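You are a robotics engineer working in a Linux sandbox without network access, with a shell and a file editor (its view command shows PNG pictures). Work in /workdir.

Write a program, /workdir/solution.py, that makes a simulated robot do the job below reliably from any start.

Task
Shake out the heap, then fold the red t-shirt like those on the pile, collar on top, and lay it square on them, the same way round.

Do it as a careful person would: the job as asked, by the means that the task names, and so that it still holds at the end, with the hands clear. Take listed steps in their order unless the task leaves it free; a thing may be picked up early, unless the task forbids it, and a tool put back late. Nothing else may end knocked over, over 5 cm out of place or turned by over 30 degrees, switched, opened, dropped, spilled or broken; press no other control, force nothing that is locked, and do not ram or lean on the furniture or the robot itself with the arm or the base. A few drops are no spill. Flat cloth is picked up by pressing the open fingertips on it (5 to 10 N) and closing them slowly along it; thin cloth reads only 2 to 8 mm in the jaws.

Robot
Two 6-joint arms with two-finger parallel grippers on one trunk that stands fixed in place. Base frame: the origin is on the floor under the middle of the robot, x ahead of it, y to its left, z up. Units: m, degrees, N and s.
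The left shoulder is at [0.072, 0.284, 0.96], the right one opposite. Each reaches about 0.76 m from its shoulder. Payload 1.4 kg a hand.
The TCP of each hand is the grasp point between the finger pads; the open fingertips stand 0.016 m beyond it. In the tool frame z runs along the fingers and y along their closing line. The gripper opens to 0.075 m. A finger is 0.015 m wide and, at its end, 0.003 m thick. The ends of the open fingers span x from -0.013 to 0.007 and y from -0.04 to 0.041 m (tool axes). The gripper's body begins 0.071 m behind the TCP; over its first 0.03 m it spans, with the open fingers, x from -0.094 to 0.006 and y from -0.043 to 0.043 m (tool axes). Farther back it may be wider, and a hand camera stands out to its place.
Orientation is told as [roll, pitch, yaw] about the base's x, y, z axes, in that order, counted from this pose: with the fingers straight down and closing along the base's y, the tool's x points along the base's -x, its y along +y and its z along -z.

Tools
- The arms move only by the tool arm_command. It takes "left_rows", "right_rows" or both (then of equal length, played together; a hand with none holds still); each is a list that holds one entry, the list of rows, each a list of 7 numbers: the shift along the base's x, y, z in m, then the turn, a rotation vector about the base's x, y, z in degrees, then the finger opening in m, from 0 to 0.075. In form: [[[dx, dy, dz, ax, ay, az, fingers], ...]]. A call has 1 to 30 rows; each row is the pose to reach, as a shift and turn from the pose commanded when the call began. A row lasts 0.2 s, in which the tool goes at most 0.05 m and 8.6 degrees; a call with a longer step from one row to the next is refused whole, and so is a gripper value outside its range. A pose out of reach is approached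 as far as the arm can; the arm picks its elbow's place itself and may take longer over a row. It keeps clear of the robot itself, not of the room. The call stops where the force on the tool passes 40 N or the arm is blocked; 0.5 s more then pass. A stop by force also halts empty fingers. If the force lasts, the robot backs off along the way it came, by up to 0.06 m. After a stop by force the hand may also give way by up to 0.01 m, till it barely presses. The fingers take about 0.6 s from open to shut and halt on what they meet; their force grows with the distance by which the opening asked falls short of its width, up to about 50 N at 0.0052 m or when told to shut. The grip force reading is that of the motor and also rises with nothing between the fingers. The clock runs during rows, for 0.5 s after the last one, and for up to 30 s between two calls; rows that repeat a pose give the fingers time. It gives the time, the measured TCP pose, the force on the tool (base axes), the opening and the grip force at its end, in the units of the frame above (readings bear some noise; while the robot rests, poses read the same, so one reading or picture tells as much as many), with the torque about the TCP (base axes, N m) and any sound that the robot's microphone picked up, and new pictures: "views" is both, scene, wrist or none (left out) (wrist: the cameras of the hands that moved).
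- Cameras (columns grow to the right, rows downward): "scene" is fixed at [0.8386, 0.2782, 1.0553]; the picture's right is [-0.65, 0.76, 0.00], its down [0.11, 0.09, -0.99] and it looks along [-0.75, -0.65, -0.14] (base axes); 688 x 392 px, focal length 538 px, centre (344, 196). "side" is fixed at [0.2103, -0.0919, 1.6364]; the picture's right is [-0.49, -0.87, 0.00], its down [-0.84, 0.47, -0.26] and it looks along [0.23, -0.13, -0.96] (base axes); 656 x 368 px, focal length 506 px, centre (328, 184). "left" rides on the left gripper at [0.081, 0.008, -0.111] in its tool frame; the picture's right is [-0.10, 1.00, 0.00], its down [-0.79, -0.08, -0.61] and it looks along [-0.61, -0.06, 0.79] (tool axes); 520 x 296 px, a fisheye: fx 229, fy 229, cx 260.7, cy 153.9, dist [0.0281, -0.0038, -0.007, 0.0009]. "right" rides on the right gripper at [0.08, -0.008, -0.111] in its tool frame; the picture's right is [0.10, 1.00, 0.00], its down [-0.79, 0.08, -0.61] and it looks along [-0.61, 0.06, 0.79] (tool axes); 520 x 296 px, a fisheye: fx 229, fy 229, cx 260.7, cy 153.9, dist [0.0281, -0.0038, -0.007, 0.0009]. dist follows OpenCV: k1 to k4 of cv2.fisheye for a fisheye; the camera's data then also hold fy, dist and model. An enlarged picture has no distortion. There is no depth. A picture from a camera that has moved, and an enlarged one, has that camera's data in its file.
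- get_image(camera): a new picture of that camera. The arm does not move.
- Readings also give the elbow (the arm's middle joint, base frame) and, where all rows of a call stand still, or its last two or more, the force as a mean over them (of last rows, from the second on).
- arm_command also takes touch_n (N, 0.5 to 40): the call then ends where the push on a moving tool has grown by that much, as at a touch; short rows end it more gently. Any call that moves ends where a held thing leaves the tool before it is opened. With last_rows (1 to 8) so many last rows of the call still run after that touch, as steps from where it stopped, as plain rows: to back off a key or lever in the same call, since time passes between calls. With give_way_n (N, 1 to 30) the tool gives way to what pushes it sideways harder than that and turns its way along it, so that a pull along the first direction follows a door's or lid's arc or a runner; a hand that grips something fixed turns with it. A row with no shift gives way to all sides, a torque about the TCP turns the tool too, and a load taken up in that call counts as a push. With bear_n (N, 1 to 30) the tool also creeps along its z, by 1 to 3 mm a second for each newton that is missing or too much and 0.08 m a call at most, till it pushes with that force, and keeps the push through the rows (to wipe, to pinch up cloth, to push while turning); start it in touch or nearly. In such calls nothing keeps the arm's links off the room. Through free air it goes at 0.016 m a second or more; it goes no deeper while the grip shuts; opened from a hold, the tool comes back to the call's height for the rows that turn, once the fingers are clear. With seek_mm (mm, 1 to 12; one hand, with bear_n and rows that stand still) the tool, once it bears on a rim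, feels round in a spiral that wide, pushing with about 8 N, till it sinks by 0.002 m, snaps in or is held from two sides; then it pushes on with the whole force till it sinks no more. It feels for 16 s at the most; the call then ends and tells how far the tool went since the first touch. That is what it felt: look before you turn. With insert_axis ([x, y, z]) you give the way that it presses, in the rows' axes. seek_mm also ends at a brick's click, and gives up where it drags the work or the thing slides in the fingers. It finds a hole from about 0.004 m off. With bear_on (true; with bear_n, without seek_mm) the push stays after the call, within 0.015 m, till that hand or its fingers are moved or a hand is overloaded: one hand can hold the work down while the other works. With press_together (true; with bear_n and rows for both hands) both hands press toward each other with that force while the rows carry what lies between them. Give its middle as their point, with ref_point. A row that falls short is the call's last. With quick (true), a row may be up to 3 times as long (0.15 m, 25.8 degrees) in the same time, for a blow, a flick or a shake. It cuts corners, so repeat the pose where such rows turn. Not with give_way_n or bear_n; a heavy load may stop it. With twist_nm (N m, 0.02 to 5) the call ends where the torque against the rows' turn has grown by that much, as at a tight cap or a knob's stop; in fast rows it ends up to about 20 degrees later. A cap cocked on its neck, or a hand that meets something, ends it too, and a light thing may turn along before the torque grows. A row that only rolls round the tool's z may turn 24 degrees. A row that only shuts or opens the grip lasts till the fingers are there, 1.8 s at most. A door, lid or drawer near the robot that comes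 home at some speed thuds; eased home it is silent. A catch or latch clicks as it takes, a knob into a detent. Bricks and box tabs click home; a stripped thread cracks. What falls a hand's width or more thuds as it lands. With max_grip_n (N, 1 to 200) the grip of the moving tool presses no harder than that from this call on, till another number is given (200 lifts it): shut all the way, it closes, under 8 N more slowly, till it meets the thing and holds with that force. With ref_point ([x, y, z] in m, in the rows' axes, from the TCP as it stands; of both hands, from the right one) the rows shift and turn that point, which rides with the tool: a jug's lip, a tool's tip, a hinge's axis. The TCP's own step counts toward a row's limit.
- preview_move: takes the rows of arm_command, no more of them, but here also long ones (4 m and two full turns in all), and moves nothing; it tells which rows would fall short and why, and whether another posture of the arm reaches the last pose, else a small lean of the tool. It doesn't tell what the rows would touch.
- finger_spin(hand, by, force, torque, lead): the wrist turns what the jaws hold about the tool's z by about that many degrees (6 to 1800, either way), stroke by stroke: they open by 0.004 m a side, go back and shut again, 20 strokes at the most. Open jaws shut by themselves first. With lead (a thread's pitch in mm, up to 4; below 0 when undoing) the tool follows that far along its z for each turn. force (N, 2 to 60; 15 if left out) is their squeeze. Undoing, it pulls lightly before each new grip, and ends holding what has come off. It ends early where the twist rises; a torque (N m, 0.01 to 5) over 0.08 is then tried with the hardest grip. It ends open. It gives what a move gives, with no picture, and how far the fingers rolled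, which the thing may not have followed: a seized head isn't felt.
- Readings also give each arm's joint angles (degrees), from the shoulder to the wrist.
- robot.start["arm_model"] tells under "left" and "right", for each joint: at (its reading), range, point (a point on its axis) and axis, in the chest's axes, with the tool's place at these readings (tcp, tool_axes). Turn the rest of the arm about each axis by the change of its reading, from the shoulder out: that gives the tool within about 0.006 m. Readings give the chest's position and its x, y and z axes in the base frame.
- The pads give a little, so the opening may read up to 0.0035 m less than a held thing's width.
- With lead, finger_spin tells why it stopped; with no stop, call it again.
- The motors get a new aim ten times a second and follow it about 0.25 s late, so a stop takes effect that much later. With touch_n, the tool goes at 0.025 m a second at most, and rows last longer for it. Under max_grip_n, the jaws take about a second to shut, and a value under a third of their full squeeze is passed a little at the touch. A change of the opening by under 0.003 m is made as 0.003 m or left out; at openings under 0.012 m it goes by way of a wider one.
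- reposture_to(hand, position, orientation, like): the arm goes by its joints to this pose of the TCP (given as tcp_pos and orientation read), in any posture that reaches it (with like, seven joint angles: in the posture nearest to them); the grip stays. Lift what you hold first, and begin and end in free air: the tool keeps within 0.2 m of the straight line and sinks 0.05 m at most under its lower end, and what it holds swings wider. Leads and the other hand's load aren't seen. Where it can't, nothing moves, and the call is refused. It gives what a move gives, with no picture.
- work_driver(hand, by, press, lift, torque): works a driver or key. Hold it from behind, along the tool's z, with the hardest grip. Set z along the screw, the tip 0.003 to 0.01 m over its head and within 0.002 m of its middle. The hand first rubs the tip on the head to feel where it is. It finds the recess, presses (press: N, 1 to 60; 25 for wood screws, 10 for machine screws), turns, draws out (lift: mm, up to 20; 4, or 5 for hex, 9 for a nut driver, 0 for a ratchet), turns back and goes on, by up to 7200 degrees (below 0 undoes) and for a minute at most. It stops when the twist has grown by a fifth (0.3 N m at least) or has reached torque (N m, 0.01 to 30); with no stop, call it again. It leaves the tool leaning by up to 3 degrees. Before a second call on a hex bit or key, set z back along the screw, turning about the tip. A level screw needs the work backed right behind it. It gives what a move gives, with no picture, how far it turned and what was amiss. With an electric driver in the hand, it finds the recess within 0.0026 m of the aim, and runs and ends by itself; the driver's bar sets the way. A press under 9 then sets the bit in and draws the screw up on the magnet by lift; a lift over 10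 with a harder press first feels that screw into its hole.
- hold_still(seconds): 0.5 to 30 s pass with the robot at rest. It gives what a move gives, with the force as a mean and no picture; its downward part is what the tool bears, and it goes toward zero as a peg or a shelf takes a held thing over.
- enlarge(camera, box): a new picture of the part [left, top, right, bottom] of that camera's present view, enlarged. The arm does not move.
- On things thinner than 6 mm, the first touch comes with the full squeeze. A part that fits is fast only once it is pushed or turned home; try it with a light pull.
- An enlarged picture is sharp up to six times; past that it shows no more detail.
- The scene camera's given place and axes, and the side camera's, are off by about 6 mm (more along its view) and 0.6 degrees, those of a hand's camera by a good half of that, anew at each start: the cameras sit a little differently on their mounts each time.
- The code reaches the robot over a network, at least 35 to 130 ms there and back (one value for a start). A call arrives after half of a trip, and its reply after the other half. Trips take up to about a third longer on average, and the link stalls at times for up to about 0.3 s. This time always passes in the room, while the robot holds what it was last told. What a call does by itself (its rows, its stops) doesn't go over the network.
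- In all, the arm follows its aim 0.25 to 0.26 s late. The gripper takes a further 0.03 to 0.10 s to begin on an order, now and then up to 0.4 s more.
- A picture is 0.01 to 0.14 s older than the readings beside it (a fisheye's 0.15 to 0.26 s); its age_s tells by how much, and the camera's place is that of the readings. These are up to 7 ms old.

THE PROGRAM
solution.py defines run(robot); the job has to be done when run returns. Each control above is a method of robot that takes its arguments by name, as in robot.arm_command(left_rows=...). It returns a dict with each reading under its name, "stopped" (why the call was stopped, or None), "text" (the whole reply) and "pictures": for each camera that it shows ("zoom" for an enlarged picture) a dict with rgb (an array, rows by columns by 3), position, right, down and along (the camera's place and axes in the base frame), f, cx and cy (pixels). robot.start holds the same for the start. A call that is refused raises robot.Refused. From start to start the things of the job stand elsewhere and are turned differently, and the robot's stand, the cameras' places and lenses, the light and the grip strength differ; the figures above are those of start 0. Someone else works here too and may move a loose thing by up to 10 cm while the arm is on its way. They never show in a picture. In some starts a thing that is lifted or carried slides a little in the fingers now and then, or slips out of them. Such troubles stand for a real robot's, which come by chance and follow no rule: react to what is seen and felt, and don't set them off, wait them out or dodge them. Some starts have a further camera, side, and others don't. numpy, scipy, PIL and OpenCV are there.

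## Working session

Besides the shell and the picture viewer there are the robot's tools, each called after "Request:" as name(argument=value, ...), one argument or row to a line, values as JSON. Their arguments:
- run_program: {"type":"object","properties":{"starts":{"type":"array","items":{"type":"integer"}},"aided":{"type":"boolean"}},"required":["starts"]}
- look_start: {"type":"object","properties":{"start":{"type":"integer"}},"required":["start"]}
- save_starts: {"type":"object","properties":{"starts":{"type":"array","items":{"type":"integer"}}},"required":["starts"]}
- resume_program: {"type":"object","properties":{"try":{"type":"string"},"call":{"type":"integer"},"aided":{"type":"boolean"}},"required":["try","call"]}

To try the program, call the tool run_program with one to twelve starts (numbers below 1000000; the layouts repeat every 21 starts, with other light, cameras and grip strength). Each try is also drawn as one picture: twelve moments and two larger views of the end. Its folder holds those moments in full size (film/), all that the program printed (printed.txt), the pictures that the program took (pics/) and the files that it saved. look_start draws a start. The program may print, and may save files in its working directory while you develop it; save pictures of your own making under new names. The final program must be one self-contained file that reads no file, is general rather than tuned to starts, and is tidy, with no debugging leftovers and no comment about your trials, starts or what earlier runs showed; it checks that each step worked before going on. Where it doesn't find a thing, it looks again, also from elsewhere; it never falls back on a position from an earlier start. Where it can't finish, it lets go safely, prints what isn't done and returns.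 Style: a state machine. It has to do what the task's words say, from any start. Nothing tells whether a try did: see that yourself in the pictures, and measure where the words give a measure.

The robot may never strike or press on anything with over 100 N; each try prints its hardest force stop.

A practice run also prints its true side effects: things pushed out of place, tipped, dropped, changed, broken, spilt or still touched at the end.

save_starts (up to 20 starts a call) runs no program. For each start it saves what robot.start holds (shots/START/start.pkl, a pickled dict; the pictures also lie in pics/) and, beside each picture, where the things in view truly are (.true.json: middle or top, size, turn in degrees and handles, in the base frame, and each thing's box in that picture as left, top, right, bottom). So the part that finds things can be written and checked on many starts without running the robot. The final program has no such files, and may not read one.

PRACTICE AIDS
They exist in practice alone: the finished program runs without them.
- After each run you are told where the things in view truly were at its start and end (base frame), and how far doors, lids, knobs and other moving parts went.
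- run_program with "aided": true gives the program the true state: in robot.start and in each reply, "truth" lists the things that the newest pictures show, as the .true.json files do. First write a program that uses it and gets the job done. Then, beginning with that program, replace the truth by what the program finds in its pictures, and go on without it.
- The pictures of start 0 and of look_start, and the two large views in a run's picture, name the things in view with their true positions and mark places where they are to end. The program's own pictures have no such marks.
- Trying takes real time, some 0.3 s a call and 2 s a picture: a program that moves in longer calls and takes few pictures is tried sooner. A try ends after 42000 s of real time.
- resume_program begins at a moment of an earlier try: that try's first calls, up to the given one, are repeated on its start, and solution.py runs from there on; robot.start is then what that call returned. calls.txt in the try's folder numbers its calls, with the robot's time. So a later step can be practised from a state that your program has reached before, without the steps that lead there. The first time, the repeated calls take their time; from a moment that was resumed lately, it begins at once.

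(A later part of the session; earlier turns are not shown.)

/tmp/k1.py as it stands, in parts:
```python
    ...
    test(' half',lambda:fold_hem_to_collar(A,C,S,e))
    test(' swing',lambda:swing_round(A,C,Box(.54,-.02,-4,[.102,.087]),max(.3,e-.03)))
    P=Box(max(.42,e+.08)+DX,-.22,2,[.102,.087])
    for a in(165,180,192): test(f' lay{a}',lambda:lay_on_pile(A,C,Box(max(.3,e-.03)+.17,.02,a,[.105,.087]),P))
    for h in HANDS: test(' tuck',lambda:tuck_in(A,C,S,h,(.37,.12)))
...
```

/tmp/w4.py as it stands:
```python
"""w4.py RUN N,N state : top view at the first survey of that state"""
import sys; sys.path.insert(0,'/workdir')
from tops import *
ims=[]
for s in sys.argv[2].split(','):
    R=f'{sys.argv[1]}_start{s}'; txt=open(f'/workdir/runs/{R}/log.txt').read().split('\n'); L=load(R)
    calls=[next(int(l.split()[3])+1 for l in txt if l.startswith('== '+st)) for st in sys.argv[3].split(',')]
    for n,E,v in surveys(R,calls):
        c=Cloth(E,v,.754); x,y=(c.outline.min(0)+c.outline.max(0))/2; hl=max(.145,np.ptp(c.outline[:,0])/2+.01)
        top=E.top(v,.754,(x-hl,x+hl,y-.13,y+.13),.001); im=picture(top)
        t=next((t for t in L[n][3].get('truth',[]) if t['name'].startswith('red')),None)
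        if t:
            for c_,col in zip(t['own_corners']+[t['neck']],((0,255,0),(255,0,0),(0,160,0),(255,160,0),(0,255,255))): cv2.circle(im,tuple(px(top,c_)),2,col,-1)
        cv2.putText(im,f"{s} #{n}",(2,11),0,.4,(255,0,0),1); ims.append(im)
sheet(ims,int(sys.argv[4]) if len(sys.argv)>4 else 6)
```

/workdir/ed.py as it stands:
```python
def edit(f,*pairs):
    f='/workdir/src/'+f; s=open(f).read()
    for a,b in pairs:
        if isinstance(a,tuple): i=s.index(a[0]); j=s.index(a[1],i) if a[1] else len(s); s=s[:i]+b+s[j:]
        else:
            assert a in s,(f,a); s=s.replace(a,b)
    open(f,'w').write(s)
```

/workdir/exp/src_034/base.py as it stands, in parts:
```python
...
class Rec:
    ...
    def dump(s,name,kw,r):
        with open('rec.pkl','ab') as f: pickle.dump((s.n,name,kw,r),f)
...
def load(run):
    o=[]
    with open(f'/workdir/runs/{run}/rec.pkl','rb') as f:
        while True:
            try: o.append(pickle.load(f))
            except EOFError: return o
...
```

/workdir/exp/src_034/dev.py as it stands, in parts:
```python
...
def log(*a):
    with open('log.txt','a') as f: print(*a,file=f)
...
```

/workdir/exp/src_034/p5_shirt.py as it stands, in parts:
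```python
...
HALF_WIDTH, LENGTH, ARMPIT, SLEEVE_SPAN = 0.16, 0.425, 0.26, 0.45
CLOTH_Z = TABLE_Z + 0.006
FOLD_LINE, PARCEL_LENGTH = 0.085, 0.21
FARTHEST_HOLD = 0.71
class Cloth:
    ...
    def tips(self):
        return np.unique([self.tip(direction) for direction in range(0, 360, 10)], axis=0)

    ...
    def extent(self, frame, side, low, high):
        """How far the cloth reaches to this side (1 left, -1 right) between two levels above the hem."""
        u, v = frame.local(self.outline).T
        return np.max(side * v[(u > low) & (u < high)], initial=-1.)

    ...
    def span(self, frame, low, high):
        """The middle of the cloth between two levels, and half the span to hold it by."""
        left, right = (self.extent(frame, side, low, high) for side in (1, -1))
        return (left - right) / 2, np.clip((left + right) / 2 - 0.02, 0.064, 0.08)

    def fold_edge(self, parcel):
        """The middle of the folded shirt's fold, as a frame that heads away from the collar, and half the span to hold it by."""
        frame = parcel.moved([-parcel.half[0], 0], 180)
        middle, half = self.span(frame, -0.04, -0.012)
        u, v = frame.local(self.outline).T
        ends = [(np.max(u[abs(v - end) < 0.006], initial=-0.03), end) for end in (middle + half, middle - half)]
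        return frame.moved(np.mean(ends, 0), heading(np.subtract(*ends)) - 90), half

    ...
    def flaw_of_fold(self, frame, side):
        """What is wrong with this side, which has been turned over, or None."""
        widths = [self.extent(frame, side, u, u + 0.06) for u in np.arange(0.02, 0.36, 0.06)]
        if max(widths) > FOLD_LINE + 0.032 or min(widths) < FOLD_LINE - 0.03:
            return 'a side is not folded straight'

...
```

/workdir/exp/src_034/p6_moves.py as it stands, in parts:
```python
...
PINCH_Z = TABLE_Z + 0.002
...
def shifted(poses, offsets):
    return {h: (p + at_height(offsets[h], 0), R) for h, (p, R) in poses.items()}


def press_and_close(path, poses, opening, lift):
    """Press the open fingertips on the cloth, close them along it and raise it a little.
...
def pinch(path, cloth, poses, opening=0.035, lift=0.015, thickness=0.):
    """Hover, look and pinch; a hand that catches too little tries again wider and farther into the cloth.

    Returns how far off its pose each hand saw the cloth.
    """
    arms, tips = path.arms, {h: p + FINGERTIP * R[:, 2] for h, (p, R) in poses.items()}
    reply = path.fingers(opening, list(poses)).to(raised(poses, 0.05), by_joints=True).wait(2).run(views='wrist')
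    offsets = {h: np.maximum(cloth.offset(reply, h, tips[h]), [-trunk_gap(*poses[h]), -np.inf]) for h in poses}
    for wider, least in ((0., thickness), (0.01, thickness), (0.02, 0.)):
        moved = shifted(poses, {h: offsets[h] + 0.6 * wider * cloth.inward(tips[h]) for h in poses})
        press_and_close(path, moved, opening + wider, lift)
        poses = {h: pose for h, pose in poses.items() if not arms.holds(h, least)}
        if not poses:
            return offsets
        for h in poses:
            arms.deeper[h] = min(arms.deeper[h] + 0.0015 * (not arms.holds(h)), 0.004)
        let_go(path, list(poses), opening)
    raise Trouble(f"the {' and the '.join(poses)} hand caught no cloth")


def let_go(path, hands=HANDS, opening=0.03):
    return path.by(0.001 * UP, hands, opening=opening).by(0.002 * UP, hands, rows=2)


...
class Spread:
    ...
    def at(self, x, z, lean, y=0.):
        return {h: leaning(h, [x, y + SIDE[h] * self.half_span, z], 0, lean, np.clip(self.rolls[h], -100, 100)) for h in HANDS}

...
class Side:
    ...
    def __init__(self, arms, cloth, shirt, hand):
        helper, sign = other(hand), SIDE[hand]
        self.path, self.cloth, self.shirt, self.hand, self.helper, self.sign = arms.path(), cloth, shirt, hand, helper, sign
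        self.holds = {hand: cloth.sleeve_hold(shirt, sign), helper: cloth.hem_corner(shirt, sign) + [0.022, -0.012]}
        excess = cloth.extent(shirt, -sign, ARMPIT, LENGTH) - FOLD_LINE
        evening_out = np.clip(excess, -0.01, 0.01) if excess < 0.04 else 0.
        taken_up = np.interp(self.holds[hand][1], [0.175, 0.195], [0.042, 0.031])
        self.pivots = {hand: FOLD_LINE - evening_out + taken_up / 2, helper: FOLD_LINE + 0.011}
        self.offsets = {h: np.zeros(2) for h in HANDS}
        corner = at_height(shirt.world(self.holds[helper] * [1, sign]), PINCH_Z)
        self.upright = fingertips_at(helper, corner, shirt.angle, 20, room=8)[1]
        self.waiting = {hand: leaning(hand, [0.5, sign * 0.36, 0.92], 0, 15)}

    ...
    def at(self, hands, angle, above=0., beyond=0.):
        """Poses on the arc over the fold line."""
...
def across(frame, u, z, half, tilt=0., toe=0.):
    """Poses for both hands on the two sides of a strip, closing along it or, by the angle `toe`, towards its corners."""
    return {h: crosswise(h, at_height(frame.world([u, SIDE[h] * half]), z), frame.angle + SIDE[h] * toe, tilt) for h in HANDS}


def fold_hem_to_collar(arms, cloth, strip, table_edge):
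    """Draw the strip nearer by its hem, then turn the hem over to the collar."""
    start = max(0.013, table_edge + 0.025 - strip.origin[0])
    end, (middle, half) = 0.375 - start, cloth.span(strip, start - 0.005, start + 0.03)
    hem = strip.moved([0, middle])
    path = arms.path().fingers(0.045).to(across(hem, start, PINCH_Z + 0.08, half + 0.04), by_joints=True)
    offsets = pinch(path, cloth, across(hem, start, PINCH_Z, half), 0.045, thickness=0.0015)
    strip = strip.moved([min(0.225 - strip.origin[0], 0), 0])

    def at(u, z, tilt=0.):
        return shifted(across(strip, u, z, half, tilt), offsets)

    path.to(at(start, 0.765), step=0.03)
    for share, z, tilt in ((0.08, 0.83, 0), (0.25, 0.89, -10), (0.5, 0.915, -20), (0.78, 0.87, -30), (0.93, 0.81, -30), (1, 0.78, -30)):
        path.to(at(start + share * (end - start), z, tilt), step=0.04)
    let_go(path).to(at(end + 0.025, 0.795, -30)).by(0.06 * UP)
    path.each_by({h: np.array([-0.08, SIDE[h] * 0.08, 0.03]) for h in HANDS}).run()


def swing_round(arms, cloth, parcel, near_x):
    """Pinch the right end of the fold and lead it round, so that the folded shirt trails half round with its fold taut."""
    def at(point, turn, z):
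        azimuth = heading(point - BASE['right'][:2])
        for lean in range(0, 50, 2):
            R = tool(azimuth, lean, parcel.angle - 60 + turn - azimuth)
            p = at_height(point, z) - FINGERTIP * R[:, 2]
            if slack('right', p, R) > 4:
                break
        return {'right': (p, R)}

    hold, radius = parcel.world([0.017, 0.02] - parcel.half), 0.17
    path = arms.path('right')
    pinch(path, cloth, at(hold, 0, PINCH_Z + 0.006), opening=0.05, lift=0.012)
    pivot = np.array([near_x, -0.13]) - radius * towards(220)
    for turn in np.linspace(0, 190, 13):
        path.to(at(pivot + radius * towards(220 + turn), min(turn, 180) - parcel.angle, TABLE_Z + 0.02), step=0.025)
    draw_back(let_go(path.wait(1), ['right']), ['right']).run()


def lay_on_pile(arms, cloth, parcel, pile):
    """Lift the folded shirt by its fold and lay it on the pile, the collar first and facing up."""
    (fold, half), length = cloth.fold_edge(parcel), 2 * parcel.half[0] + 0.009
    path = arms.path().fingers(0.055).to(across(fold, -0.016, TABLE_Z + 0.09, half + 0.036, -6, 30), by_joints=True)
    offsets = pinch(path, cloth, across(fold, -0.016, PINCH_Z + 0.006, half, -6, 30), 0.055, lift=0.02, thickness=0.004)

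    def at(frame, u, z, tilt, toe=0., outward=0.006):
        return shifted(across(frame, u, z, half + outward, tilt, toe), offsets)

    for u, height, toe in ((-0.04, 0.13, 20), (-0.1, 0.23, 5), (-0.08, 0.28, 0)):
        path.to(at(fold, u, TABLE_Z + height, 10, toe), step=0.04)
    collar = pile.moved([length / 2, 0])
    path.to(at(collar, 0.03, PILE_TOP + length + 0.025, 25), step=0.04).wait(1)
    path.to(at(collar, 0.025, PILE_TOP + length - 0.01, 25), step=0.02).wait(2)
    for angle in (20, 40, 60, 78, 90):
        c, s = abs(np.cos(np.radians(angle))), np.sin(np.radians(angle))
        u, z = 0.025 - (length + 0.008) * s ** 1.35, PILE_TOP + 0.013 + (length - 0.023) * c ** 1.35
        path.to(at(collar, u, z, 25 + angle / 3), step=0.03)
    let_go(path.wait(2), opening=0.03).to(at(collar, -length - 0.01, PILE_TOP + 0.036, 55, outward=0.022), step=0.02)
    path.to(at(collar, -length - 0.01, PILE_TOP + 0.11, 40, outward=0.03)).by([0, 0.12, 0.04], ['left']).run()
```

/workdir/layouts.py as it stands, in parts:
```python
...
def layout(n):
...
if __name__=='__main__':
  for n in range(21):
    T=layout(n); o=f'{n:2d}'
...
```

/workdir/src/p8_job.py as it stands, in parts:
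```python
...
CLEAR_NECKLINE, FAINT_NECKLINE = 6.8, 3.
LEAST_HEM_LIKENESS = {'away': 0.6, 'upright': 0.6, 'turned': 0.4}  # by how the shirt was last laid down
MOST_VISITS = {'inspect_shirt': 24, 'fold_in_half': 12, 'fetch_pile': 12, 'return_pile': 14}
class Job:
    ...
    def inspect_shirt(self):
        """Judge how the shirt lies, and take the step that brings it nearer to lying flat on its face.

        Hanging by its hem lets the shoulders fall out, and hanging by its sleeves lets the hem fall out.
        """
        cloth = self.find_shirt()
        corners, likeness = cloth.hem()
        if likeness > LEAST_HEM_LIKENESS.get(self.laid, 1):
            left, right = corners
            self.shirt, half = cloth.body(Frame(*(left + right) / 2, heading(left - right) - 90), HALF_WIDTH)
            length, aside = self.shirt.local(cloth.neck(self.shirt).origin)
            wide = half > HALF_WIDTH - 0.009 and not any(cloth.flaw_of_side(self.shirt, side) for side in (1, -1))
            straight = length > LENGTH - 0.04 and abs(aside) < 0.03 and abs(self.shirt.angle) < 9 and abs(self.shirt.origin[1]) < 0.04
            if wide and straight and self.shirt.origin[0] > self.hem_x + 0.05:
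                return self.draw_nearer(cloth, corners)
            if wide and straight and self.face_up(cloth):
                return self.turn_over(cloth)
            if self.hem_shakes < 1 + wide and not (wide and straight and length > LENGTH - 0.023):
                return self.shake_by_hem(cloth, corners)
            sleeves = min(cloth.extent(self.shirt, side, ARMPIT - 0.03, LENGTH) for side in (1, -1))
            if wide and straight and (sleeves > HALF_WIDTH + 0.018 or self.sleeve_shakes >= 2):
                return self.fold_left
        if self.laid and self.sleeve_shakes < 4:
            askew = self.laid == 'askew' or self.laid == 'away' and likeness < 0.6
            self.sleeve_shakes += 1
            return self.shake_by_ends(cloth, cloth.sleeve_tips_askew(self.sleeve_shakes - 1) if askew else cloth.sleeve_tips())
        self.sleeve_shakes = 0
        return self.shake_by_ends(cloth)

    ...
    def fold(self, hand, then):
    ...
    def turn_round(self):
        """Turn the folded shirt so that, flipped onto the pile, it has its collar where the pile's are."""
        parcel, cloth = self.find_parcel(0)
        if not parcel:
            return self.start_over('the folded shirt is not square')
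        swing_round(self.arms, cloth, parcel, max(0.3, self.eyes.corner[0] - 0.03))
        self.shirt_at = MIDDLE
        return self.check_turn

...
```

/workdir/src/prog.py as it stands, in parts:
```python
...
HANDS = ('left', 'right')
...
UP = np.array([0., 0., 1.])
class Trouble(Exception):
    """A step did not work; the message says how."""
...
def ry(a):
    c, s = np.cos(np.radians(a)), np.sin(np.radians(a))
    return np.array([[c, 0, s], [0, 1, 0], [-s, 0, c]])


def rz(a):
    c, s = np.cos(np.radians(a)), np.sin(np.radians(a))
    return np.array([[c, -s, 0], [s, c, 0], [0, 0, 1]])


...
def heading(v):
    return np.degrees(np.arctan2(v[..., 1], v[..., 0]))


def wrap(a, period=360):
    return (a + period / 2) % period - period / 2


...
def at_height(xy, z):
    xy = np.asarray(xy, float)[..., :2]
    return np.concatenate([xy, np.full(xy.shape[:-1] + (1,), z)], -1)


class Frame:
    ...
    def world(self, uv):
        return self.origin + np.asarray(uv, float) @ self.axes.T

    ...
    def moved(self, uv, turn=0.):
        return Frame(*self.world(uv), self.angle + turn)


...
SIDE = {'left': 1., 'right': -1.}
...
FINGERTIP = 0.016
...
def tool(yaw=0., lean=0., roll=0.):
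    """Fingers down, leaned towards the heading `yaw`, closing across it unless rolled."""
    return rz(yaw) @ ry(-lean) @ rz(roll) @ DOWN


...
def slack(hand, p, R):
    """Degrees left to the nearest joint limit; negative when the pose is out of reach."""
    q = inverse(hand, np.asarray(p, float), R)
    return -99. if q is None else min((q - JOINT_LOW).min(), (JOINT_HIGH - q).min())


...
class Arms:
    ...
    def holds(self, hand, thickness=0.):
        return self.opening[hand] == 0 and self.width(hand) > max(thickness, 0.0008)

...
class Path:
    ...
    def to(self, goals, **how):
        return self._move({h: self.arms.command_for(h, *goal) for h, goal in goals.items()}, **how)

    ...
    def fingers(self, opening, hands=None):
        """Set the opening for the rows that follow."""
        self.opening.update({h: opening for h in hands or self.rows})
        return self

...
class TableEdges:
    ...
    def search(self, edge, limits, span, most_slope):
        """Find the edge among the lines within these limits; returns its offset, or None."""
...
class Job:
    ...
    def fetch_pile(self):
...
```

View /workdir/view/a.jpg

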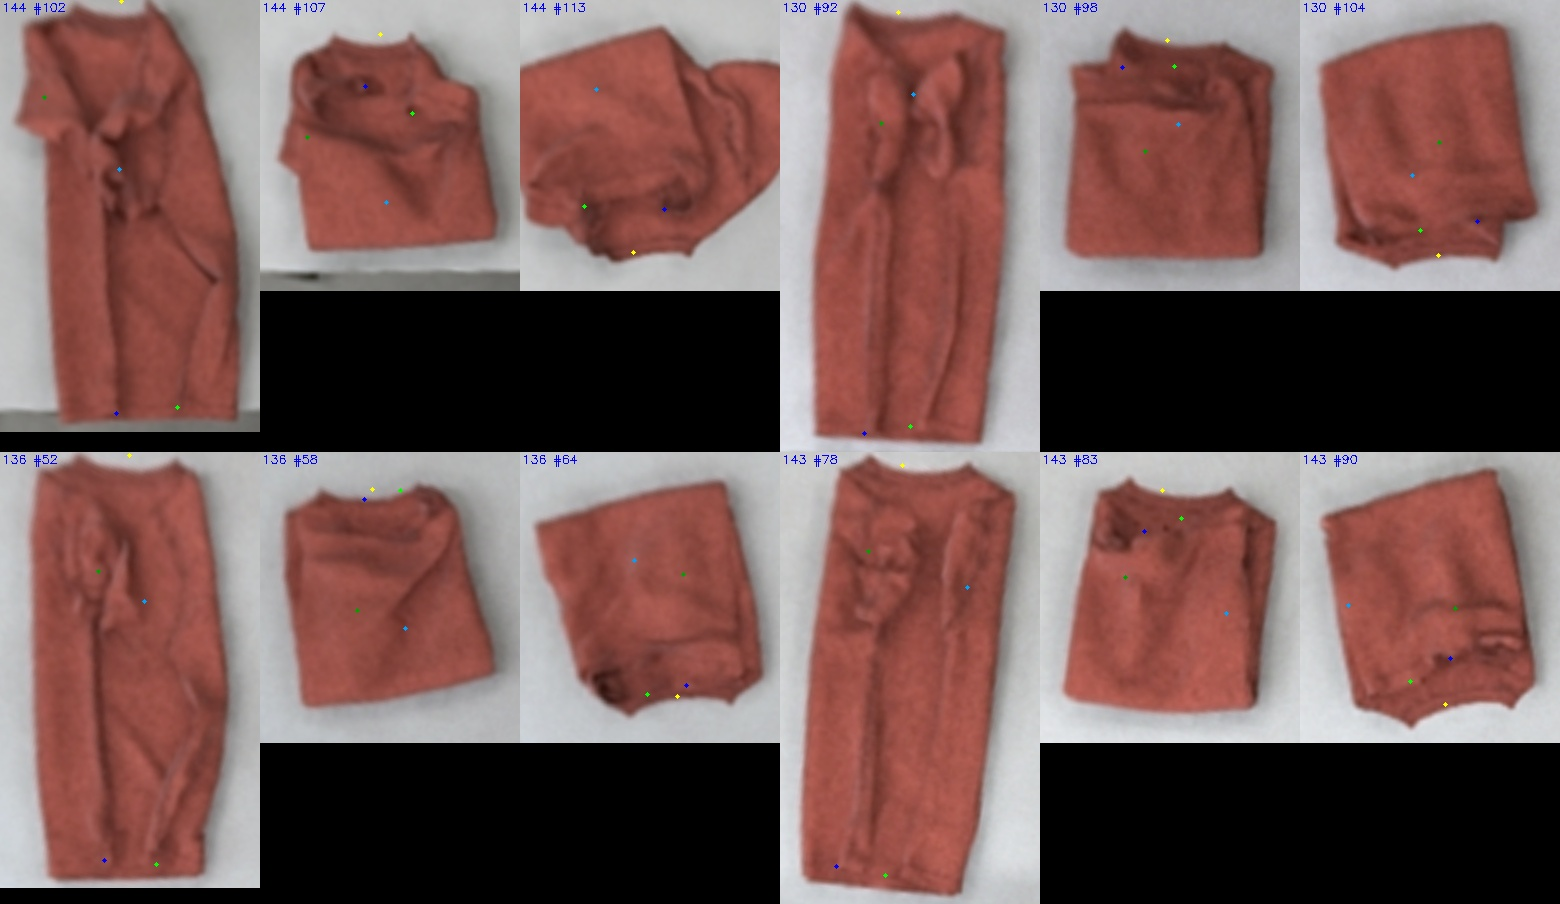

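```bash
cd /workdir; cat /tmp/s1.py; export BASE=034; for n in 126 127 130 133 134 135 136 138 139 143 144 146; do echo "$n $(awk '/^== fold_left/{f=1} f&&/fold_side|widths|tuck_in/{print} /^== turn_round/{exit}' runs/034_start$n/log.txt | sed -E "s/> fold_side \. \. Frame//; s/array//g; s/['{}]//g; s/ +/ /g" | cut -c1-95 | tr '\n' '|')"; done
```

```text
"""side folds: hold vs widths"""
import re,glob,sys,numpy as np
rows=[]
for run in sys.argv[1].split(','):
  for d in sorted(glob.glob(f'/workdir/runs/{run}_start*')):
    L=open(d+'/log.txt').read().split('\n'); st=''; H={}; W={}
    for i,l in enumerate(L):
        if l.startswith('=='): st=l.split()[1]
        if '> fold_side' in l and st.startswith('fold'):
            m=re.search(r"(left|right) \{'\w+': array\(\[(.*?)\]\), '\w+': array\(\[(.*?)\]\)",l)
            if m: H[m[1]]=[float(x) for x in m[2].split(',')]+[float(x) for x in m[3].split(',')]; H[m[1]].append(float(re.search(r'Frame\(\[ *([\d.]+)',l)[1]))
        if 'widths' in l:
            s=int(l.split()[1]); w=eval(l[l.index('['):])
            if st=='fold_right' and 'left' in H: rows.append((H.pop('left'),'L',w,d[-8:]))
            if st=='fold_in_half' and s==-1 and 'right' in H: rows.append((H.pop('right'),'R',w,d[-8:]))
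for h,s,w,d in sorted(rows,key=lambda r:r[0][1]): print(d,s,h,w)
126  ([ 0.318 -0. 0.849]) left left: ([0.327, 0.179]), right: ([0.024, 0.144])| ([ 0.313 0.019 -1.186]) right right: ([0.319, 0.163]), left: ([0.023, 0.146])| widths 1 [0.091, 0.094, 0.093, 0.092, 0.09, 0.09]| widths -1 [0.093, 0.094, 0.096, 0.1, 0.104, 0.103]|
127  ([ 0.313 -0.003 1.456]) left left: ([0.328, 0.195]), right: ([0.027, 0.148])| ([ 0.305 0.015 -0.736]) right right: ([0.316, 0.227]), left: ([0.02 , 0.146])| widths 1 [0.085, 0.089, 0.093, 0.095, 0.095, 0.095]| widths -1 [0.081, 0.081, 0.077, 0.079, 0.077, 0.077]|
130  ([ 0.375 -0.008 -0.01 ]) left left: ([0.307, 0.178]), right: ([0.024, 0.146])| ([0.363 0.007 0.146]) right right: ([0.308, 0.165]), left: ([0.026, 0.145])| widths 1 [0.084, 0.085, 0.086, 0.084, 0.076, 0.073]| widths -1 [0.092, 0.097, 0.102, 0.103, 0.102, 0.102]|
133  ([ 0.317 -0.002 -1.666]) left left: ([0.314, 0.19 ]), right: ([0.024, 0.146])| ([ 0.306 0.017 -3.123]) right right: ([0.327, 0.18 ]), left: ([0.024, 0.149])| widths 1 [0.09, 0.094, 0.095, 0.094, 0.089, 0.085]| widths -1 [0.084, 0.093, 0.097, 0.098, 0.101, 0.101]|
134  ([ 0.307 -0.007 1.43 ]) left left: ([0.329, 0.184]), right: ([0.028, 0.143])| ([0.298 0.022 0.182]) right right: ([0.316, 0.199]), left: ([0.024, 0.148])| widths 1 [0.077, 0.085, 0.087, 0.087, 0.087, 0.082]| widths -1 [0.081, 0.085, 0.087, 0.089, 0.092, 0.092]|
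135  ([ 0.307 -0.018 3.331]) left left: ([0.317, 0.195]), right: ([0.027, 0.145])| ([0.298 0.01 1.769]) right right: ([0.319, 0.234]), left: ([0.021, 0.149])| widths 1 [0.07, 0.077, 0.08, 0.082, 0.081, 0.081]| widths -1 [0.085, 0.091, 0.096, 0.095, 0.092, 0.094]|
136  ([0.373 0.001 2.16 ]) left left: ([0.307, 0.19 ]), right: ([0.028, 0.15 ])| ([ 0.366 0.026 -0.91 ]) right right: ([0.312, 0.224]), left: ([0.023, 0.145])| widths 1 [0.093, 0.097, 0.098, 0.098, 0.098, 0.098]| widths -1 [0.077, 0.09, 0.095, 0.094, 0.089, 0.084]|
138  ([ 0.309 -0.001 5.225]) left left: ([0.329, 0.196]), right: ([0.031, 0.146])| ([0.299 0.014 3.507]) right right: ([0.316, 0.225]), left: ([0.019, 0.15 ])| widths 1 [0.085, 0.09, 0.093, 0.096, 0.096, 0.097]| widths -1 [0.08, 0.08, 0.076, 0.071, 0.077, 0.081]|
139  ([ 0.311 -0.011 1.921]) left left: ([0.316, 0.194]), right: ([0.024, 0.148])| ([0.3 0.008 0.608]) right right: ([0.327, 0.166]), left: ([0.029, 0.147])| widths 1 [0.084, 0.086, 0.086, 0.083, 0.083, 0.081]| widths -1 [0.083, 0.088, 0.095, 0.097, 0.099, 0.102]|
143  ([ 0.321 -0.018 -4.998]) left left: ([0.316, 0.199]), right: ([0.027, 0.142])| ([ 0.313 -0.001 -7.119]) right right: ([0.307, 0.138]), left: ([0.028, 0.147])| widths 1 [0.088, 0.089, 0.091, 0.091, 0.089, 0.085]| widths -1 [0.089, 0.092, 0.094, 0.095, 0.096, 0.099]|
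144  ([ 0.395 -0.004 5.144]) left left: ([0.283, 0.16 ]), right: ([0.026, 0.144])| ([0.391 0.017 4.24 ]) right right: ([0.299, 0.221]), left: ([0.021, 0.147])| widths 1 [0.09, 0.089, 0.088, 0.085, 0.103, 0.1]| widths -1 [0.097, 0.101, 0.102, 0.1, 0.091, 0.081]|
146  ([ 0.328 -0.01 -0.838]) left left: ([0.32 , 0.177]), right: ([0.023, 0.147])| ([ 0.319 0.008 -2.329]) right right: ([0.322, 0.167]), left: ([0.021, 0.145])| widths 1 [0.088, 0.091, 0.093, 0.093, 0.092, 0.091]| widths -1 [0.085, 0.09, 0.091, 0.091, 0.092, 0.093]|
```

```bash
cd /workdir; export BASE=034; python3 /tmp/w4.py 034 126,127,133,134,135,138,139,146 fold_in_half,turn_round 8
```

```text
(no output)
```

View /workdir/view/a.jpg

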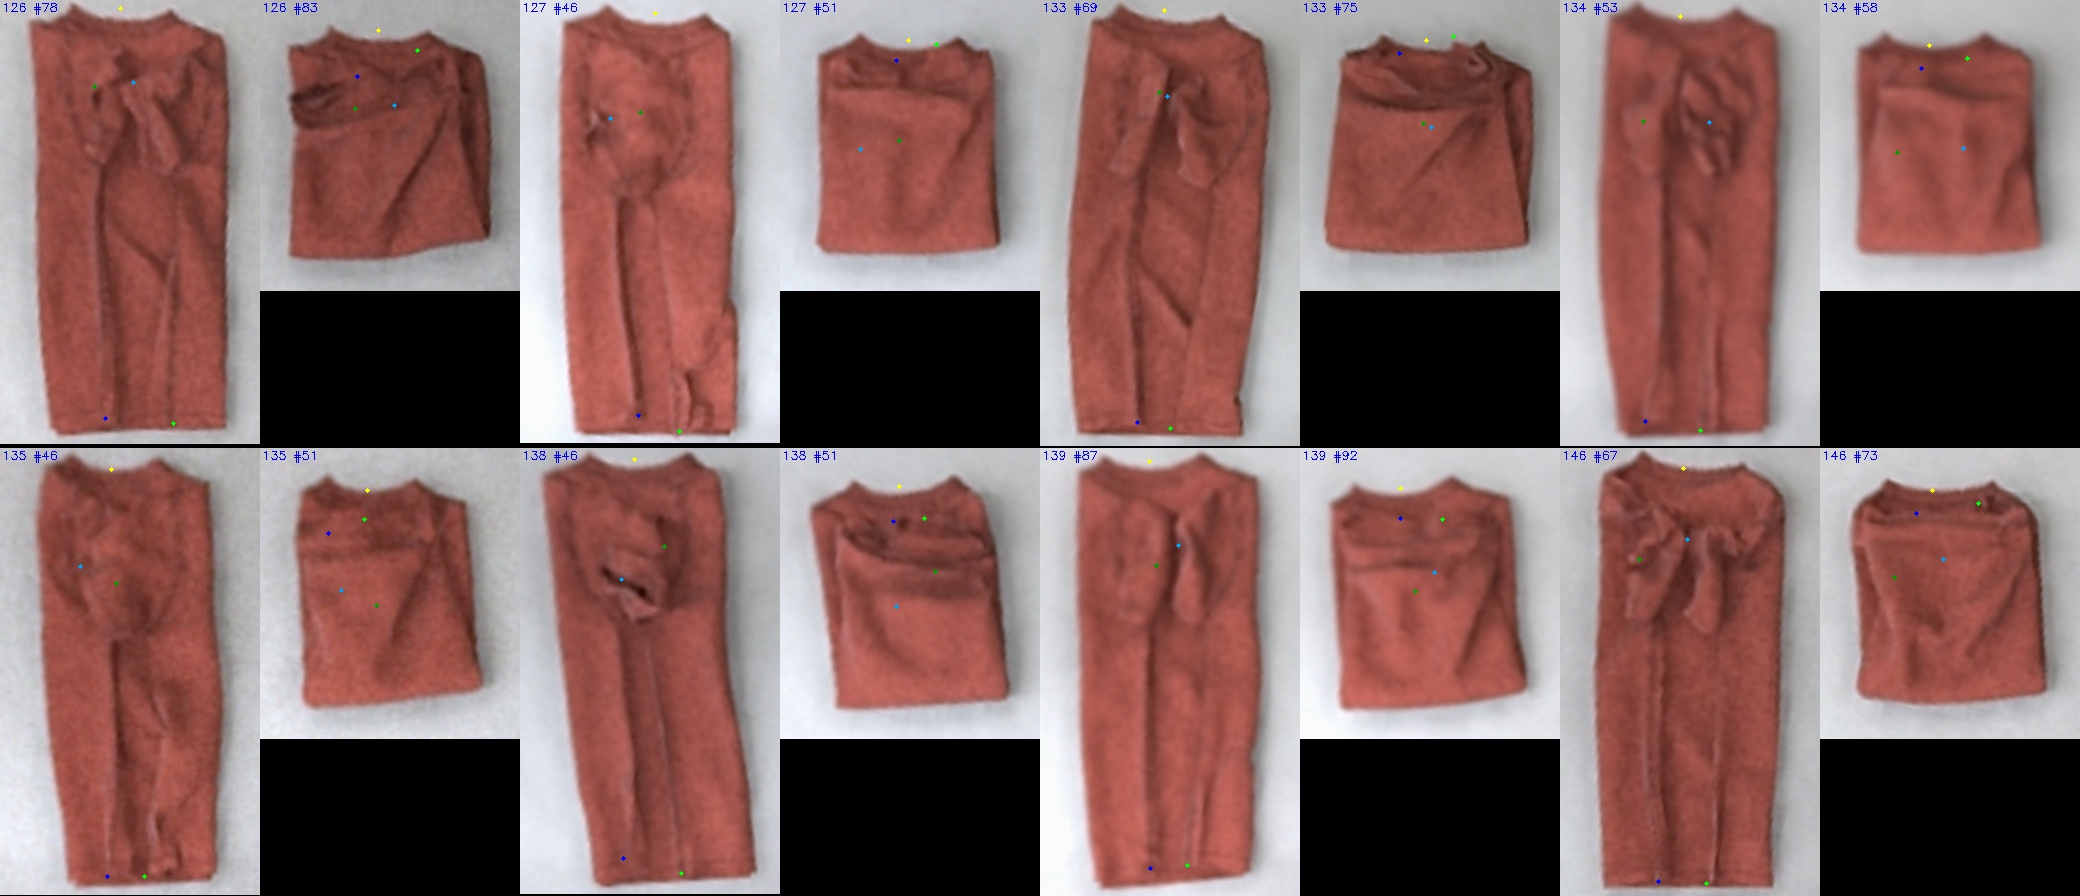

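View /workdir/start0/pics/000_scene.png

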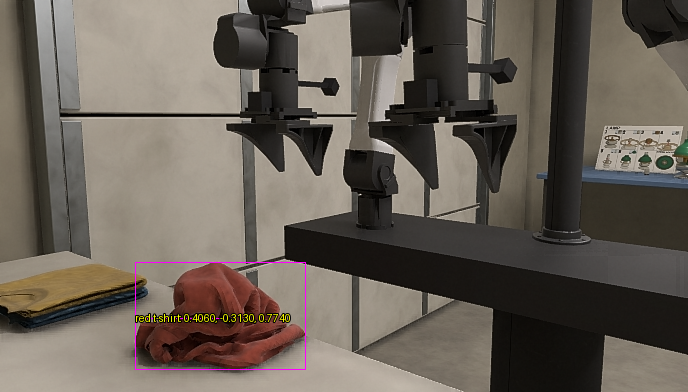

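```bash
cd /workdir; cat /tmp/k9.py; cat fake.py | head -70; for n in 126 127 130 133 134 135 136 138 139 143 146; do echo "$n $(grep -A12 '> swing_round' runs/034_start$n/log.txt | head -1 | cut -c20-70) -> $(awk '/^== check_turn/{f=1} f&&/find_parcel/{print; exit}' runs/034_start$n/log.txt | sed 's/.*->//')"; done
```

```text
import sys; sys.path.insert(0,'/tmp')
from k1 import *
import glob,re
from multiprocessing import Pool
E={n:e for e,ns in {.2:(7,8,12,14,15),.25:(1,2,3,9,13,16,17,19),.3:(0,5,6,11,20),.35:(4,10),.4:(18,)}.items() for n in ns}
from layouts import layout
half=np.array([.102,.084])
def one(n):
    p=layout(n).get('folded yellow t-shirt')
    if not p: return f'{n} ?'
    e=E[n]; pile=Box(*p['centre'][:2],wrap(p['yaw']+90),half); home=pile.place; parcel=Box(max(.29,e-.02)+.21,.02,175,half); tray=Box(min(e+.54,.79),-.39,0,[.13,.1]); o=f'{n} e{e} {home}'
    for goal,tol,hf,mv,obs in((np.array([max(.42,e+.08),-.215,0]),(.025,.02,8),tow_holds,tow,[parcel,tray]),(home,(.014,.014,7),push_holds,push,[tray])):
        o+=' | '+mv.__name__
        for i in range(8):
            plan=plan_slide(pile,goal,np.array(tol),hf,lambda pl:np.all([b.gap(pl,half)>.02 for b in obs]+[pl[:,0]>e+.05],axis=0))
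            if not plan: break
            A.path().to({'left':ASIDE['left'],'right':viewpoint(pile.origin)},by_joints=True,opening=0.).run(); f.bad=[]; f.close=[]
            mv(A,plan[0],pile.place,plan[1]); o+=' %.2f'%np.linalg.norm(plan[1][:2]-pile.origin)+'!'*bool(f.bad)+'?'*bool(f.close); pile=Box(*plan[1],half)
        o+=f' off {pile.place-goal}'
    return o
with Pool(6) as P:
    for o in P.map(one,range(21)): print(o)
"""Kinematic stand-in to catch crashes and unreachable rows: python3 fake.py RUN:CALL ..."""
import sys,os,pickle,runpy,re,json,glob; sys.path.insert(0,'/workdir/src')
from dev import *
import prog; from prog import *
sys.path.insert(0,'/workdir'); from coll import arm_gap,body_gap
class Fake:
    class Refused(Exception): pass
    def __init__(s,spec):
        T={}; run,c=spec.split(':'); L=load(run); L=L[:int(c)+1] if int(c)>=0 else L; s.start={}; pics={}
        for _,_,_,r in L:
            s.start.update(r); pics.update(r.get('pictures',{}))
            for t in r.get('truth',[]): T[t['name']]=t
        pics.setdefault('zoom',pics['scene']); s.start['pictures']=pics
        s.start['truth']=list(T.values()); s.start['stopped']=None; s.start['text']=''; s.r=dict(s.start); s.t0=s.r['t']; s.p={h:read_pose(s.r,h) for h in HANDS}; s.bad=[]; s.close=[]; s.n=0
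    def arm_command(s,**kw):
        r=s.r=dict(s.r); s.n+=1; seq={h:[s.p[h]]*31 for h in HANDS}
        for h in HANDS:
            if h+'_rows' not in kw: continue
            rows=np.array(kw[h+'_rows'][0]); k=3 if kw.get('quick') else 1; prev=np.zeros(7)
            for i,w in enumerate(rows):
                assert np.linalg.norm(w[:3]-prev[:3])<=.05*k and np.linalg.norm(to_rotvec(from_rotvec(w[3:6])@from_rotvec(prev[3:6]).T))<=8.6*k,('step',h); prev=w
                p,R=s.p[h][0]+w[:3],from_rotvec(w[3:6])@s.p[h][1]
                seq[h][i]=(p,R)
                if slack(h,p,R)<0: s.bad.append((s.n,h,i,p,inverse(h,p,R)))
            s.p[h]=p,R; r[h+'_tcp_pos']=list(p); r[h+'_orientation']=list(Rotation.from_matrix(R@DOWN).as_euler('xyz',degrees=True)); r[h+'_gripper_width']=max(w[6],.004)
        ok=[i for i in range(len(rows)) if all(inverse(h,*seq[h][i]) is not None for h in HANDS)]
        if ok:
            g=min((arm_gap({h:seq[h][i] for h in HANDS}),i) for i in ok); b=min((body_gap(h,*seq[h][i]),i,h) for i in ok for h in HANDS)
            if g[0]<.055 or b[0]<.015: s.close.append(f'call {s.n} arm {g[0]:.3f}@{g[1]} body {b[0]:.3f}@{b[1]}{b[2][0]}')
        r['t']=r['t']+.2*len(rows)+.6; return r
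    def __getattr__(s,n): return lambda **kw:s.r
if __name__=='__main__':
  for spec in sys.argv[1:]:
    n=re.search(r'(\d+)(:-?\d+)?$',spec).group(1); d=f'/tmp/fake_start{n}'; os.makedirs(d,exist_ok=True); os.chdir(d); os.system('rm -f *'); f=Fake(spec)
    if os.path.exists('/tmp/patch.py'): exec(open('/tmp/patch.py').read())
    try: runpy.run_path('/workdir/solution.py')['run'](f)
    except Exception as e:
        import traceback; print(n,[l.strip()[:130] for l in traceback.format_exc().splitlines() if "File" in l or "Error" in l or 'Trouble' in l][-5:])
    print(spec,'t %.0f'%(f.r['t']-f.t0),len(f.bad),f.bad[:3],f.close)
126  Box([ 0.52  -0.007  0.711] [0.212 0.193]) 0.300 ->  Box([ 0.494  0.017 18.997] [0.221 0.191])
127  Box([0.526 0.007 1.056] [0.2   0.171]) 0.300 ->  Box([ 0.489  0.028 11.436] [0.207 0.178])
130  Box([ 0.532 -0.018 -2.754] [0.208 0.192]) 0.317 ->  Box([0.503 0.016 8.097] [0.219 0.19 ])
133  Box([ 0.526 -0.024 -2.305] [0.199 0.195]) 0.300 ->  Box([ 0.496  0.019 12.76 ] [0.208 0.188])
134  Box([0.526 0.015 0.914] [0.202 0.171]) 0.300 ->  Box([ 0.491  0.02  16.323] [0.21  0.176])
135  Box([0.531 0.004 4.079] [0.207 0.168]) 0.300 ->  Box([ 0.501  0.018 18.099] [0.214 0.17 ])
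136  Box([0.531 0.006 9.113] [0.194 0.18 ]) 0.317 ->  Box([ 0.514  0.038 13.676] [0.201 0.186])
138  Box([0.525 0.026 6.73 ] [0.21  0.169]) 0.300 ->  Box([0.474 0.024 7.758] [0.217 0.173])
139  Box([ 0.526 -0.006  3.786] [0.208 0.176]) 0.300 ->  Box([ 0.494  0.024 19.278] [0.216 0.176])
143  Box([ 0.525 -0.043 -7.889] [0.212 0.183]) 0.300 ->  Box([ 0.487  0.002 10.176] [0.219 0.181])
146  Box([ 0.522 -0.003  3.137] [0.207 0.179]) 0.300 ->  Box([ 0.496  0.015 15.215] [0.215 0.183])
```

```bash
cd /workdir; cat ed.py; cat > /tmp/e35.py <<'E'
import sys; sys.path.insert(0,'/workdir')
from ed import edit
edit('p5_shirt.py',("FOLD_LINE, PARCEL_LENGTH = 0.085, 0.21","FOLD_LINE, PARCEL_LENGTH = 0.08, 0.21"),
 ("max(widths) > FOLD_LINE + 0.032","max(widths) > FOLD_LINE + 0.034"))
edit('p6_moves.py',
 ("""    \"\"\"Hover, look and pinch; a hand that catches too little tries again wider and farther into the cloth.
""","""    \"\"\"Hover, look and pinch; a hand that catches too little tries again wider and, if it caught nothing, farther in.
"""),
 (("    for wider, least in ((0., thickness)","    raise Trouble(f\"the {' and the '"),
"""    shifts = dict(offsets)
    for wider, least in ((0., thickness), (0.01, thickness), (0.02, 0.)):
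        press_and_close(path, shifted(poses, shifts), opening + wider, lift)
        poses = {h: pose for h, pose in poses.items() if not arms.holds(h, least)}
        if not poses:
            return offsets
        for h in poses:
            shifts[h] = shifts[h] + 0.006 * (not arms.holds(h)) * cloth.inward(tips[h])
            arms.deeper[h] = min(arms.deeper[h] + 0.0015, 0.004)
        let_go(path, list(poses), opening)
"""),
 ("self.pivots = {hand: FOLD_LINE - evening_out + taken_up / 2, helper: FOLD_LINE + 0.011}",
  "self.pivots = {hand: FOLD_LINE - evening_out + taken_up / 2, helper: FOLD_LINE + 0.013}"),
 ("excess = cloth.extent(shirt, -sign, ARMPIT, LENGTH) - FOLD_LINE\n","excess = cloth.extent(shirt, -sign, ARMPIT, LENGTH) - FOLD_LINE - 0.002\n"),
 ("np.interp(self.holds[hand][1], [0.175, 0.195], [0.042, 0.031])","np.interp(self.holds[hand][1], [0.175, 0.195], [0.037, 0.031])"),
 (("def fold_hem_to_collar","    def at(u, z, tilt=0.):"),
'''def fold_hem_to_collar(arms, cloth, strip, table_edge):
    """Draw the strip nearer by its hem, then turn the hem over to the collar, onto the middle of the shoulders."""
    start = max(0.013, table_edge + 0.025 - strip.origin[0])
    end, (middle, half) = 0.375 - start, cloth.span(strip, start - 0.005, start + 0.03)
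    strip = strip.moved([0, middle], heading(np.array([0.34, cloth.span(strip, 0.3, 0.38)[0] - middle])))
    path = arms.path().fingers(0.045).to(across(strip, start, PINCH_Z + 0.08, half + 0.04), by_joints=True)
    offsets = pinch(path, cloth, across(strip, start, PINCH_Z, half), 0.045, thickness=0.0015)
    strip = strip.moved([min(0.225 - strip.origin[0], 0), 0])

'''),
 ("for turn in np.linspace(0, 190, 13):","for turn in np.linspace(0, 177, 13):"),
 ("min(turn, 180) - parcel.angle","0.96 * turn - parcel.angle"),
 (("def lay_on_pile","    def at(frame, u, z, tilt, toe=0."),
'''def fold_grip(hand, fold, half):
    """A pose that closes on a corner of the fold, the more aslant the farther away it lies.

    Its outer finger comes down on the table before the inner one presses the cloth flat, so that it takes all layers.
    """
    point = at_height(fold.world([-0.014, SIDE[hand] * half]), PINCH_Z + 0.006)
    for toe, inward in ((30, 35), (35, 37), (42, 39), (50, 40), (60, 41)):
        R = rz(fold.angle + SIDE[hand] * toe) @ ry(8) @ tool(-90 * SIDE[hand], inward)
        p = point - FINGERTIP * R[:, 2]
        if slack(hand, p - 0.02 * UP, R) > 2:
            break
    return p, R


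def lay_on_pile(arms, cloth, parcel, pile):
    """Lift the folded shirt by its fold and lay it on the pile, the collar first and facing up."""
    (fold, half), length = cloth.fold_edge(parcel), 2 * parcel.half[0] + 0.009
    grips = {h: fold_grip(h, fold, half) for h in HANDS}
    path = arms.path().fingers(0.055).to({h: (p + [-0.01, SIDE[h] * 0.036, 0.08], R) for h, (p, R) in grips.items()}, by_joints=True)
    offsets = pinch(path, cloth, grips, 0.055, lift=0.02, thickness=0.0055)

'''),
 ("collar = pile.moved([length / 2, 0])","collar = pile.moved([length / 2 + 0.005, -0.002])"),
)
edit('p8_job.py',
 ("{'away': 0.6, 'upright': 0.6, 'turned': 0.4}  # by how the shirt was last laid down","0.6"),
 ("if likeness > LEAST_HEM_LIKENESS.get(self.laid, 1):","if likeness > LEAST_HEM_LIKENESS and self.laid in ('away', 'upright'):"),
 ("self.laid == 'away' and likeness < 0.6","self.laid == 'away' and likeness < LEAST_HEM_LIKENESS"),
 ("max(0.3, self.eyes.corner[0] - 0.03)","max(0.275, self.eyes.corner[0] - 0.03)"),
)
E
python3 /tmp/e35.py && python3 build.py && sed -i 's/max(.3,e-.03)))/max(.275,e-.03)))/; s/Box(max(.3,e-.03)+.17,.02,a,\[.105,.087\])/Box(max(.275,e-.03)+.2,.003,a,[.107,.085])/; s/for a in(165,180,192)/for a in(172,180,188)/' /tmp/k1.py && python3 /tmp/k1.py half swing lay fold
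```

```text
def edit(f,*pairs):
    f='/workdir/src/'+f; s=open(f).read()
    for a,b in pairs:
        if isinstance(a,tuple): i=s.index(a[0]); j=s.index(a[1],i) if a[1] else len(s); s=s[:i]+b+s[j:]
        else:
            assert a in s,(f,a); s=s.replace(a,b)
    open(f,'w').write(s)
hem_x 0.295
 fold left t 30  bad 0 [] []
 fold right t 29  bad 0 [] []
 fold left t 30  bad 0 [] []
 fold right t 29  bad 0 [] []
 half t 18  bad 0 [] []
 swing t 24  bad 0 [] []
 lay172 t 33  bad 0 [] ['call 9 arm 0.118@0 body 0.013@0l']
 lay180 t 33  bad 0 [] ['call 9 arm 0.118@0 body 0.013@0l']
 lay188 t 33  bad 0 [] ['call 9 arm 0.118@0 body 0.013@1l']
hem_x 0.295
 fold left t 30  bad 0 [] []
 fold right t 29  bad 0 [] []
 fold left t 30  bad 0 [] []
 fold right t 29  bad 0 [] []
 half t 18  bad 0 [] []
 swing t 24  bad 0 [] []
 lay172 t 33  bad 0 [] ['call 9 arm 0.118@0 body 0.013@1l']
 lay180 t 33  bad 0 [] ['call 9 arm 0.118@0 body 0.013@0l']
 lay188 t 33  bad 0 [] ['call 9 arm 0.118@0 body 0.013@1l']
hem_x 0.315
 fold left t 29  bad 0 [] []
 fold right t 29  bad 0 [] []
 fold left t 31  bad 0 [] []
 fold right t 30  bad 0 [] []
 half t 18  bad 0 [] []
 swing t 24  bad 0 [] []
 lay172 t 33  bad 0 [] ['call 9 arm 0.118@0 body 0.013@1l']
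 lay180 t 33  bad 0 [] ['call 9 arm 0.118@0 body 0.013@0l']
 lay188 t 33  bad 0 [] ['call 9 arm 0.118@0 body 0.013@0l']
hem_x 0.365
 fold left t 29  bad 0 [] []
 fold right t 29  bad 0 [] []
 fold left t 29  bad 0 [] []
 fold right t 30  bad 0 [] []
 half t 18  bad 0 [] []
 swing t 24  bad 0 [] []
 lay172 t 34  bad 0 [] []
 lay180 t 34  bad 0 [] []
 lay188 t 34  bad 0 [] []
hem_x 0.39
 fold left t 29  bad 0 [] []
 fold right t 29  bad 0 [] []
 fold left t 29  bad 0 [] []
 fold right t 30  bad 0 [] []
 half t 18  bad 0 [] []
 swing t 24  bad 0 [] []
 lay172 t 35  bad 0 [] []
 lay180 t 35  bad 0 [] []
 lay188 t 35  bad 0 [] []
```

```bash
cd /workdir; python3 - <<'E'
import re,glob,json,numpy as np
H={}
for d in sorted(glob.glob('runs/03[014]_start*'))+sorted(glob.glob('runs/029_start*')):
    n=int(d.split('start')[1])%21
    try: t=open(d+'/log.txt').read()
    except: continue
    m=re.search(r'== fetch_pile.*?find_pile \. \. -> Box\(\[(.*?)\] \[(.*?)\]',t,re.S)
    if m:
        x,y,a=map(float,m[1].split()); l,w=map(float,m[2].split()); a=(a+(90 if w>l else 0)+90)%180-90
        H.setdefault(n,[x,y,a])
from layouts import layout
for n in range(21):
    p=layout(n).get('folded yellow t-shirt')
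    if p: H[n]=[*p['centre'][:2],(p['yaw']+90+180)%360-180]
print({k:np.round(v,2).tolist() for k,v in sorted(H.items())}); json.dump(H,open('/tmp/homes.json','w'))
E
python3 - <<'E'
s=open('/tmp/k10.py').read()
s=s.replace("from layouts import layout","import json; H={int(k):v for k,v in json.load(open('/tmp/homes.json')).items()}")
s=s.replace("    p=layout(n).get('folded yellow t-shirt')\n","").replace("np.array([*p['centre'][:2],wrap(p['yaw']+90)])","np.array(H[n])")
s=s.replace("for n in range(21) for s","for n in sorted(H) for s").replace("for n in range(21):","for n in sorted(H):").replace("p=layout(n)['folded yellow t-shirt']; ","").replace("np.round(p['centre'][:2],2),round(wrap(p['yaw']+90))","np.round(H[n],2)")
open('/tmp/k10.py','w').write(s)
E
time python3 /tmp/k10.py
```

```text
{0: [0.47, -0.65, 2.0], 1: [0.47, -0.74, 20.0], 2: [0.56, -0.82, -31.0], 3: [0.56, -0.79, 27.0], 4: [0.56, -0.78, 20.0], 5: [0.5, -0.76, 28.0], 6: [0.52, -0.76, 17.0], 7: [0.46, -0.75, -11.0], 8: [0.4, -0.65, -20.0], 9: [0.62, -0.7, -24.0], 10: [0.55, -0.8, -7.0], 11: [0.68, -0.7, 4.0], 12: [0.44, -0.66, 22.0], 13: [0.57, -0.63, 21.0], 14: [0.46, -0.72, -15.0], 15: [0.53, -0.72, 18.0], 16: [0.58, -0.82, 30.51], 17: [0.41, -0.74, -7.01], 19: [0.52, -0.75, 13.03], 20: [0.6, -0.74, -10.55]}
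0 0.3 [ 0.47 -0.65  2.  ] pushes [3, 2, 2, 2] off [8, 3, 21, 14] [1, -1, -3, 3] bad [0, 0, 0, 0]
1 0.25 [ 0.47 -0.74 20.  ] pushes [3, 3, 4, 3] off [5, 13, 13, 8] [-3, 6, -4, 0] bad [0, 0, 0, 0]
2 0.25 [  0.56  -0.82 -31.  ] pushes [3, 3, 4, 3] off [9, 25, 8, 3] [2, -2, 0, 7] bad [10, 10, 10, 0]
3 0.25 [ 0.56 -0.79 27.  ] pushes [3, 3, 3, 3] off [15, 21, 4, 13] [3, 5, -3, 0] bad [0, 0, 0, 0]
4 0.35 [ 0.56 -0.78 20.  ] pushes [3, 3, 4, 3] off [12, 19, 21, 10] [-1, 0, 13, 0] bad [0, 0, 0, 0]
5 0.3 [ 0.5  -0.76 28.  ] pushes [3, 3, 4, 3] off [15, 10, 6, 5] [-2, 4, -3, 0] bad [0, 0, 10, 0]
6 0.3 [ 0.52 -0.76 17.  ] pushes [4, 4, 3, 4] off [5, 14, 10, 21] [-2, 5, -1, -3] bad [0, 0, 0, 0]
7 0.2 [  0.46  -0.75 -11.  ] pushes [3, 3, 3, 3] off [23, 18, 27, 15] [10, 1, 2, 6] bad [0, 0, 10, 0]
8 0.2 [  0.4   -0.65 -20.  ] pushes [3, 2, 3, 3] off [19, 15, 22, 8] [7, 3, 1, -7] bad [0, 0, 0, 0]
9 0.25 [  0.62  -0.7  -24.  ] pushes [5, 3, 4, 3] off [41, 3, 54, 7] [-9, -19, 5, -3] bad [0, 0, 0, 0]
10 0.35 [ 0.55 -0.8  -7.  ] pushes [3, 3, 3, 3] off [22, 5, 8, 20] [-5, -1, 1, 4] bad [0, 0, 10, 0]
11 0.3 [ 0.68 -0.7   4.  ] pushes [3, 3, 3, 2] off [10, 16, 27, 41] [7, 2, 1, 26] bad [0, 0, 0, 0]
12 0.2 [ 0.44 -0.66 22.  ] pushes [3, 3, 3, 3] off [5, 12, 9, 8] [4, 6, -1, 3] bad [0, 0, 0, 0]
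13 0.25 [ 0.57 -0.63 21.  ] pushes [3, 3, 3, 3] off [20, 12, 7, 6] [-4, 1, 4, 5] bad [0, 0, 0, 0]
14 0.2 [  0.46  -0.72 -15.  ] pushes [3, 3, 3, 3] off [10, 9, 4, 20] [-1, 3, 1, -2] bad [0, 0, 0, 0]
15 0.2 [ 0.53 -0.72 18.  ] pushes [3, 4, 3, 4] off [8, 23, 105, 27] [2, -4, 7, 0] bad [0, 0, 0, 0]
16 0.25 [ 0.58 -0.82 30.51] pushes [3, 4, 3, 3] off [12, 15, 23, 8] [4, -1, 0, 2] bad [0, 0, 0, 0]
17 0.25 [ 0.41 -0.74 -7.01] pushes [3, 3, 3, 3] off [9, 3, 26, 20] [-1, 0, 9, 3] bad [0, 0, 0, 0]
19 0.25 [ 0.52 -0.75 13.03] pushes [3, 4, 3, 3] off [2, 5, 17, 14] [2, 2, 1, 5] bad [0, 0, 0, 0]
20 0.3 [  0.6   -0.74 -10.55] pushes [3, 4, 4, 3] off [13, 19, 9, 7] [7, 2, -2, 0] bad [0, 0, 0, 0]
real	0m43.546s
user	1m21.171s
sys	0m2.679s
```

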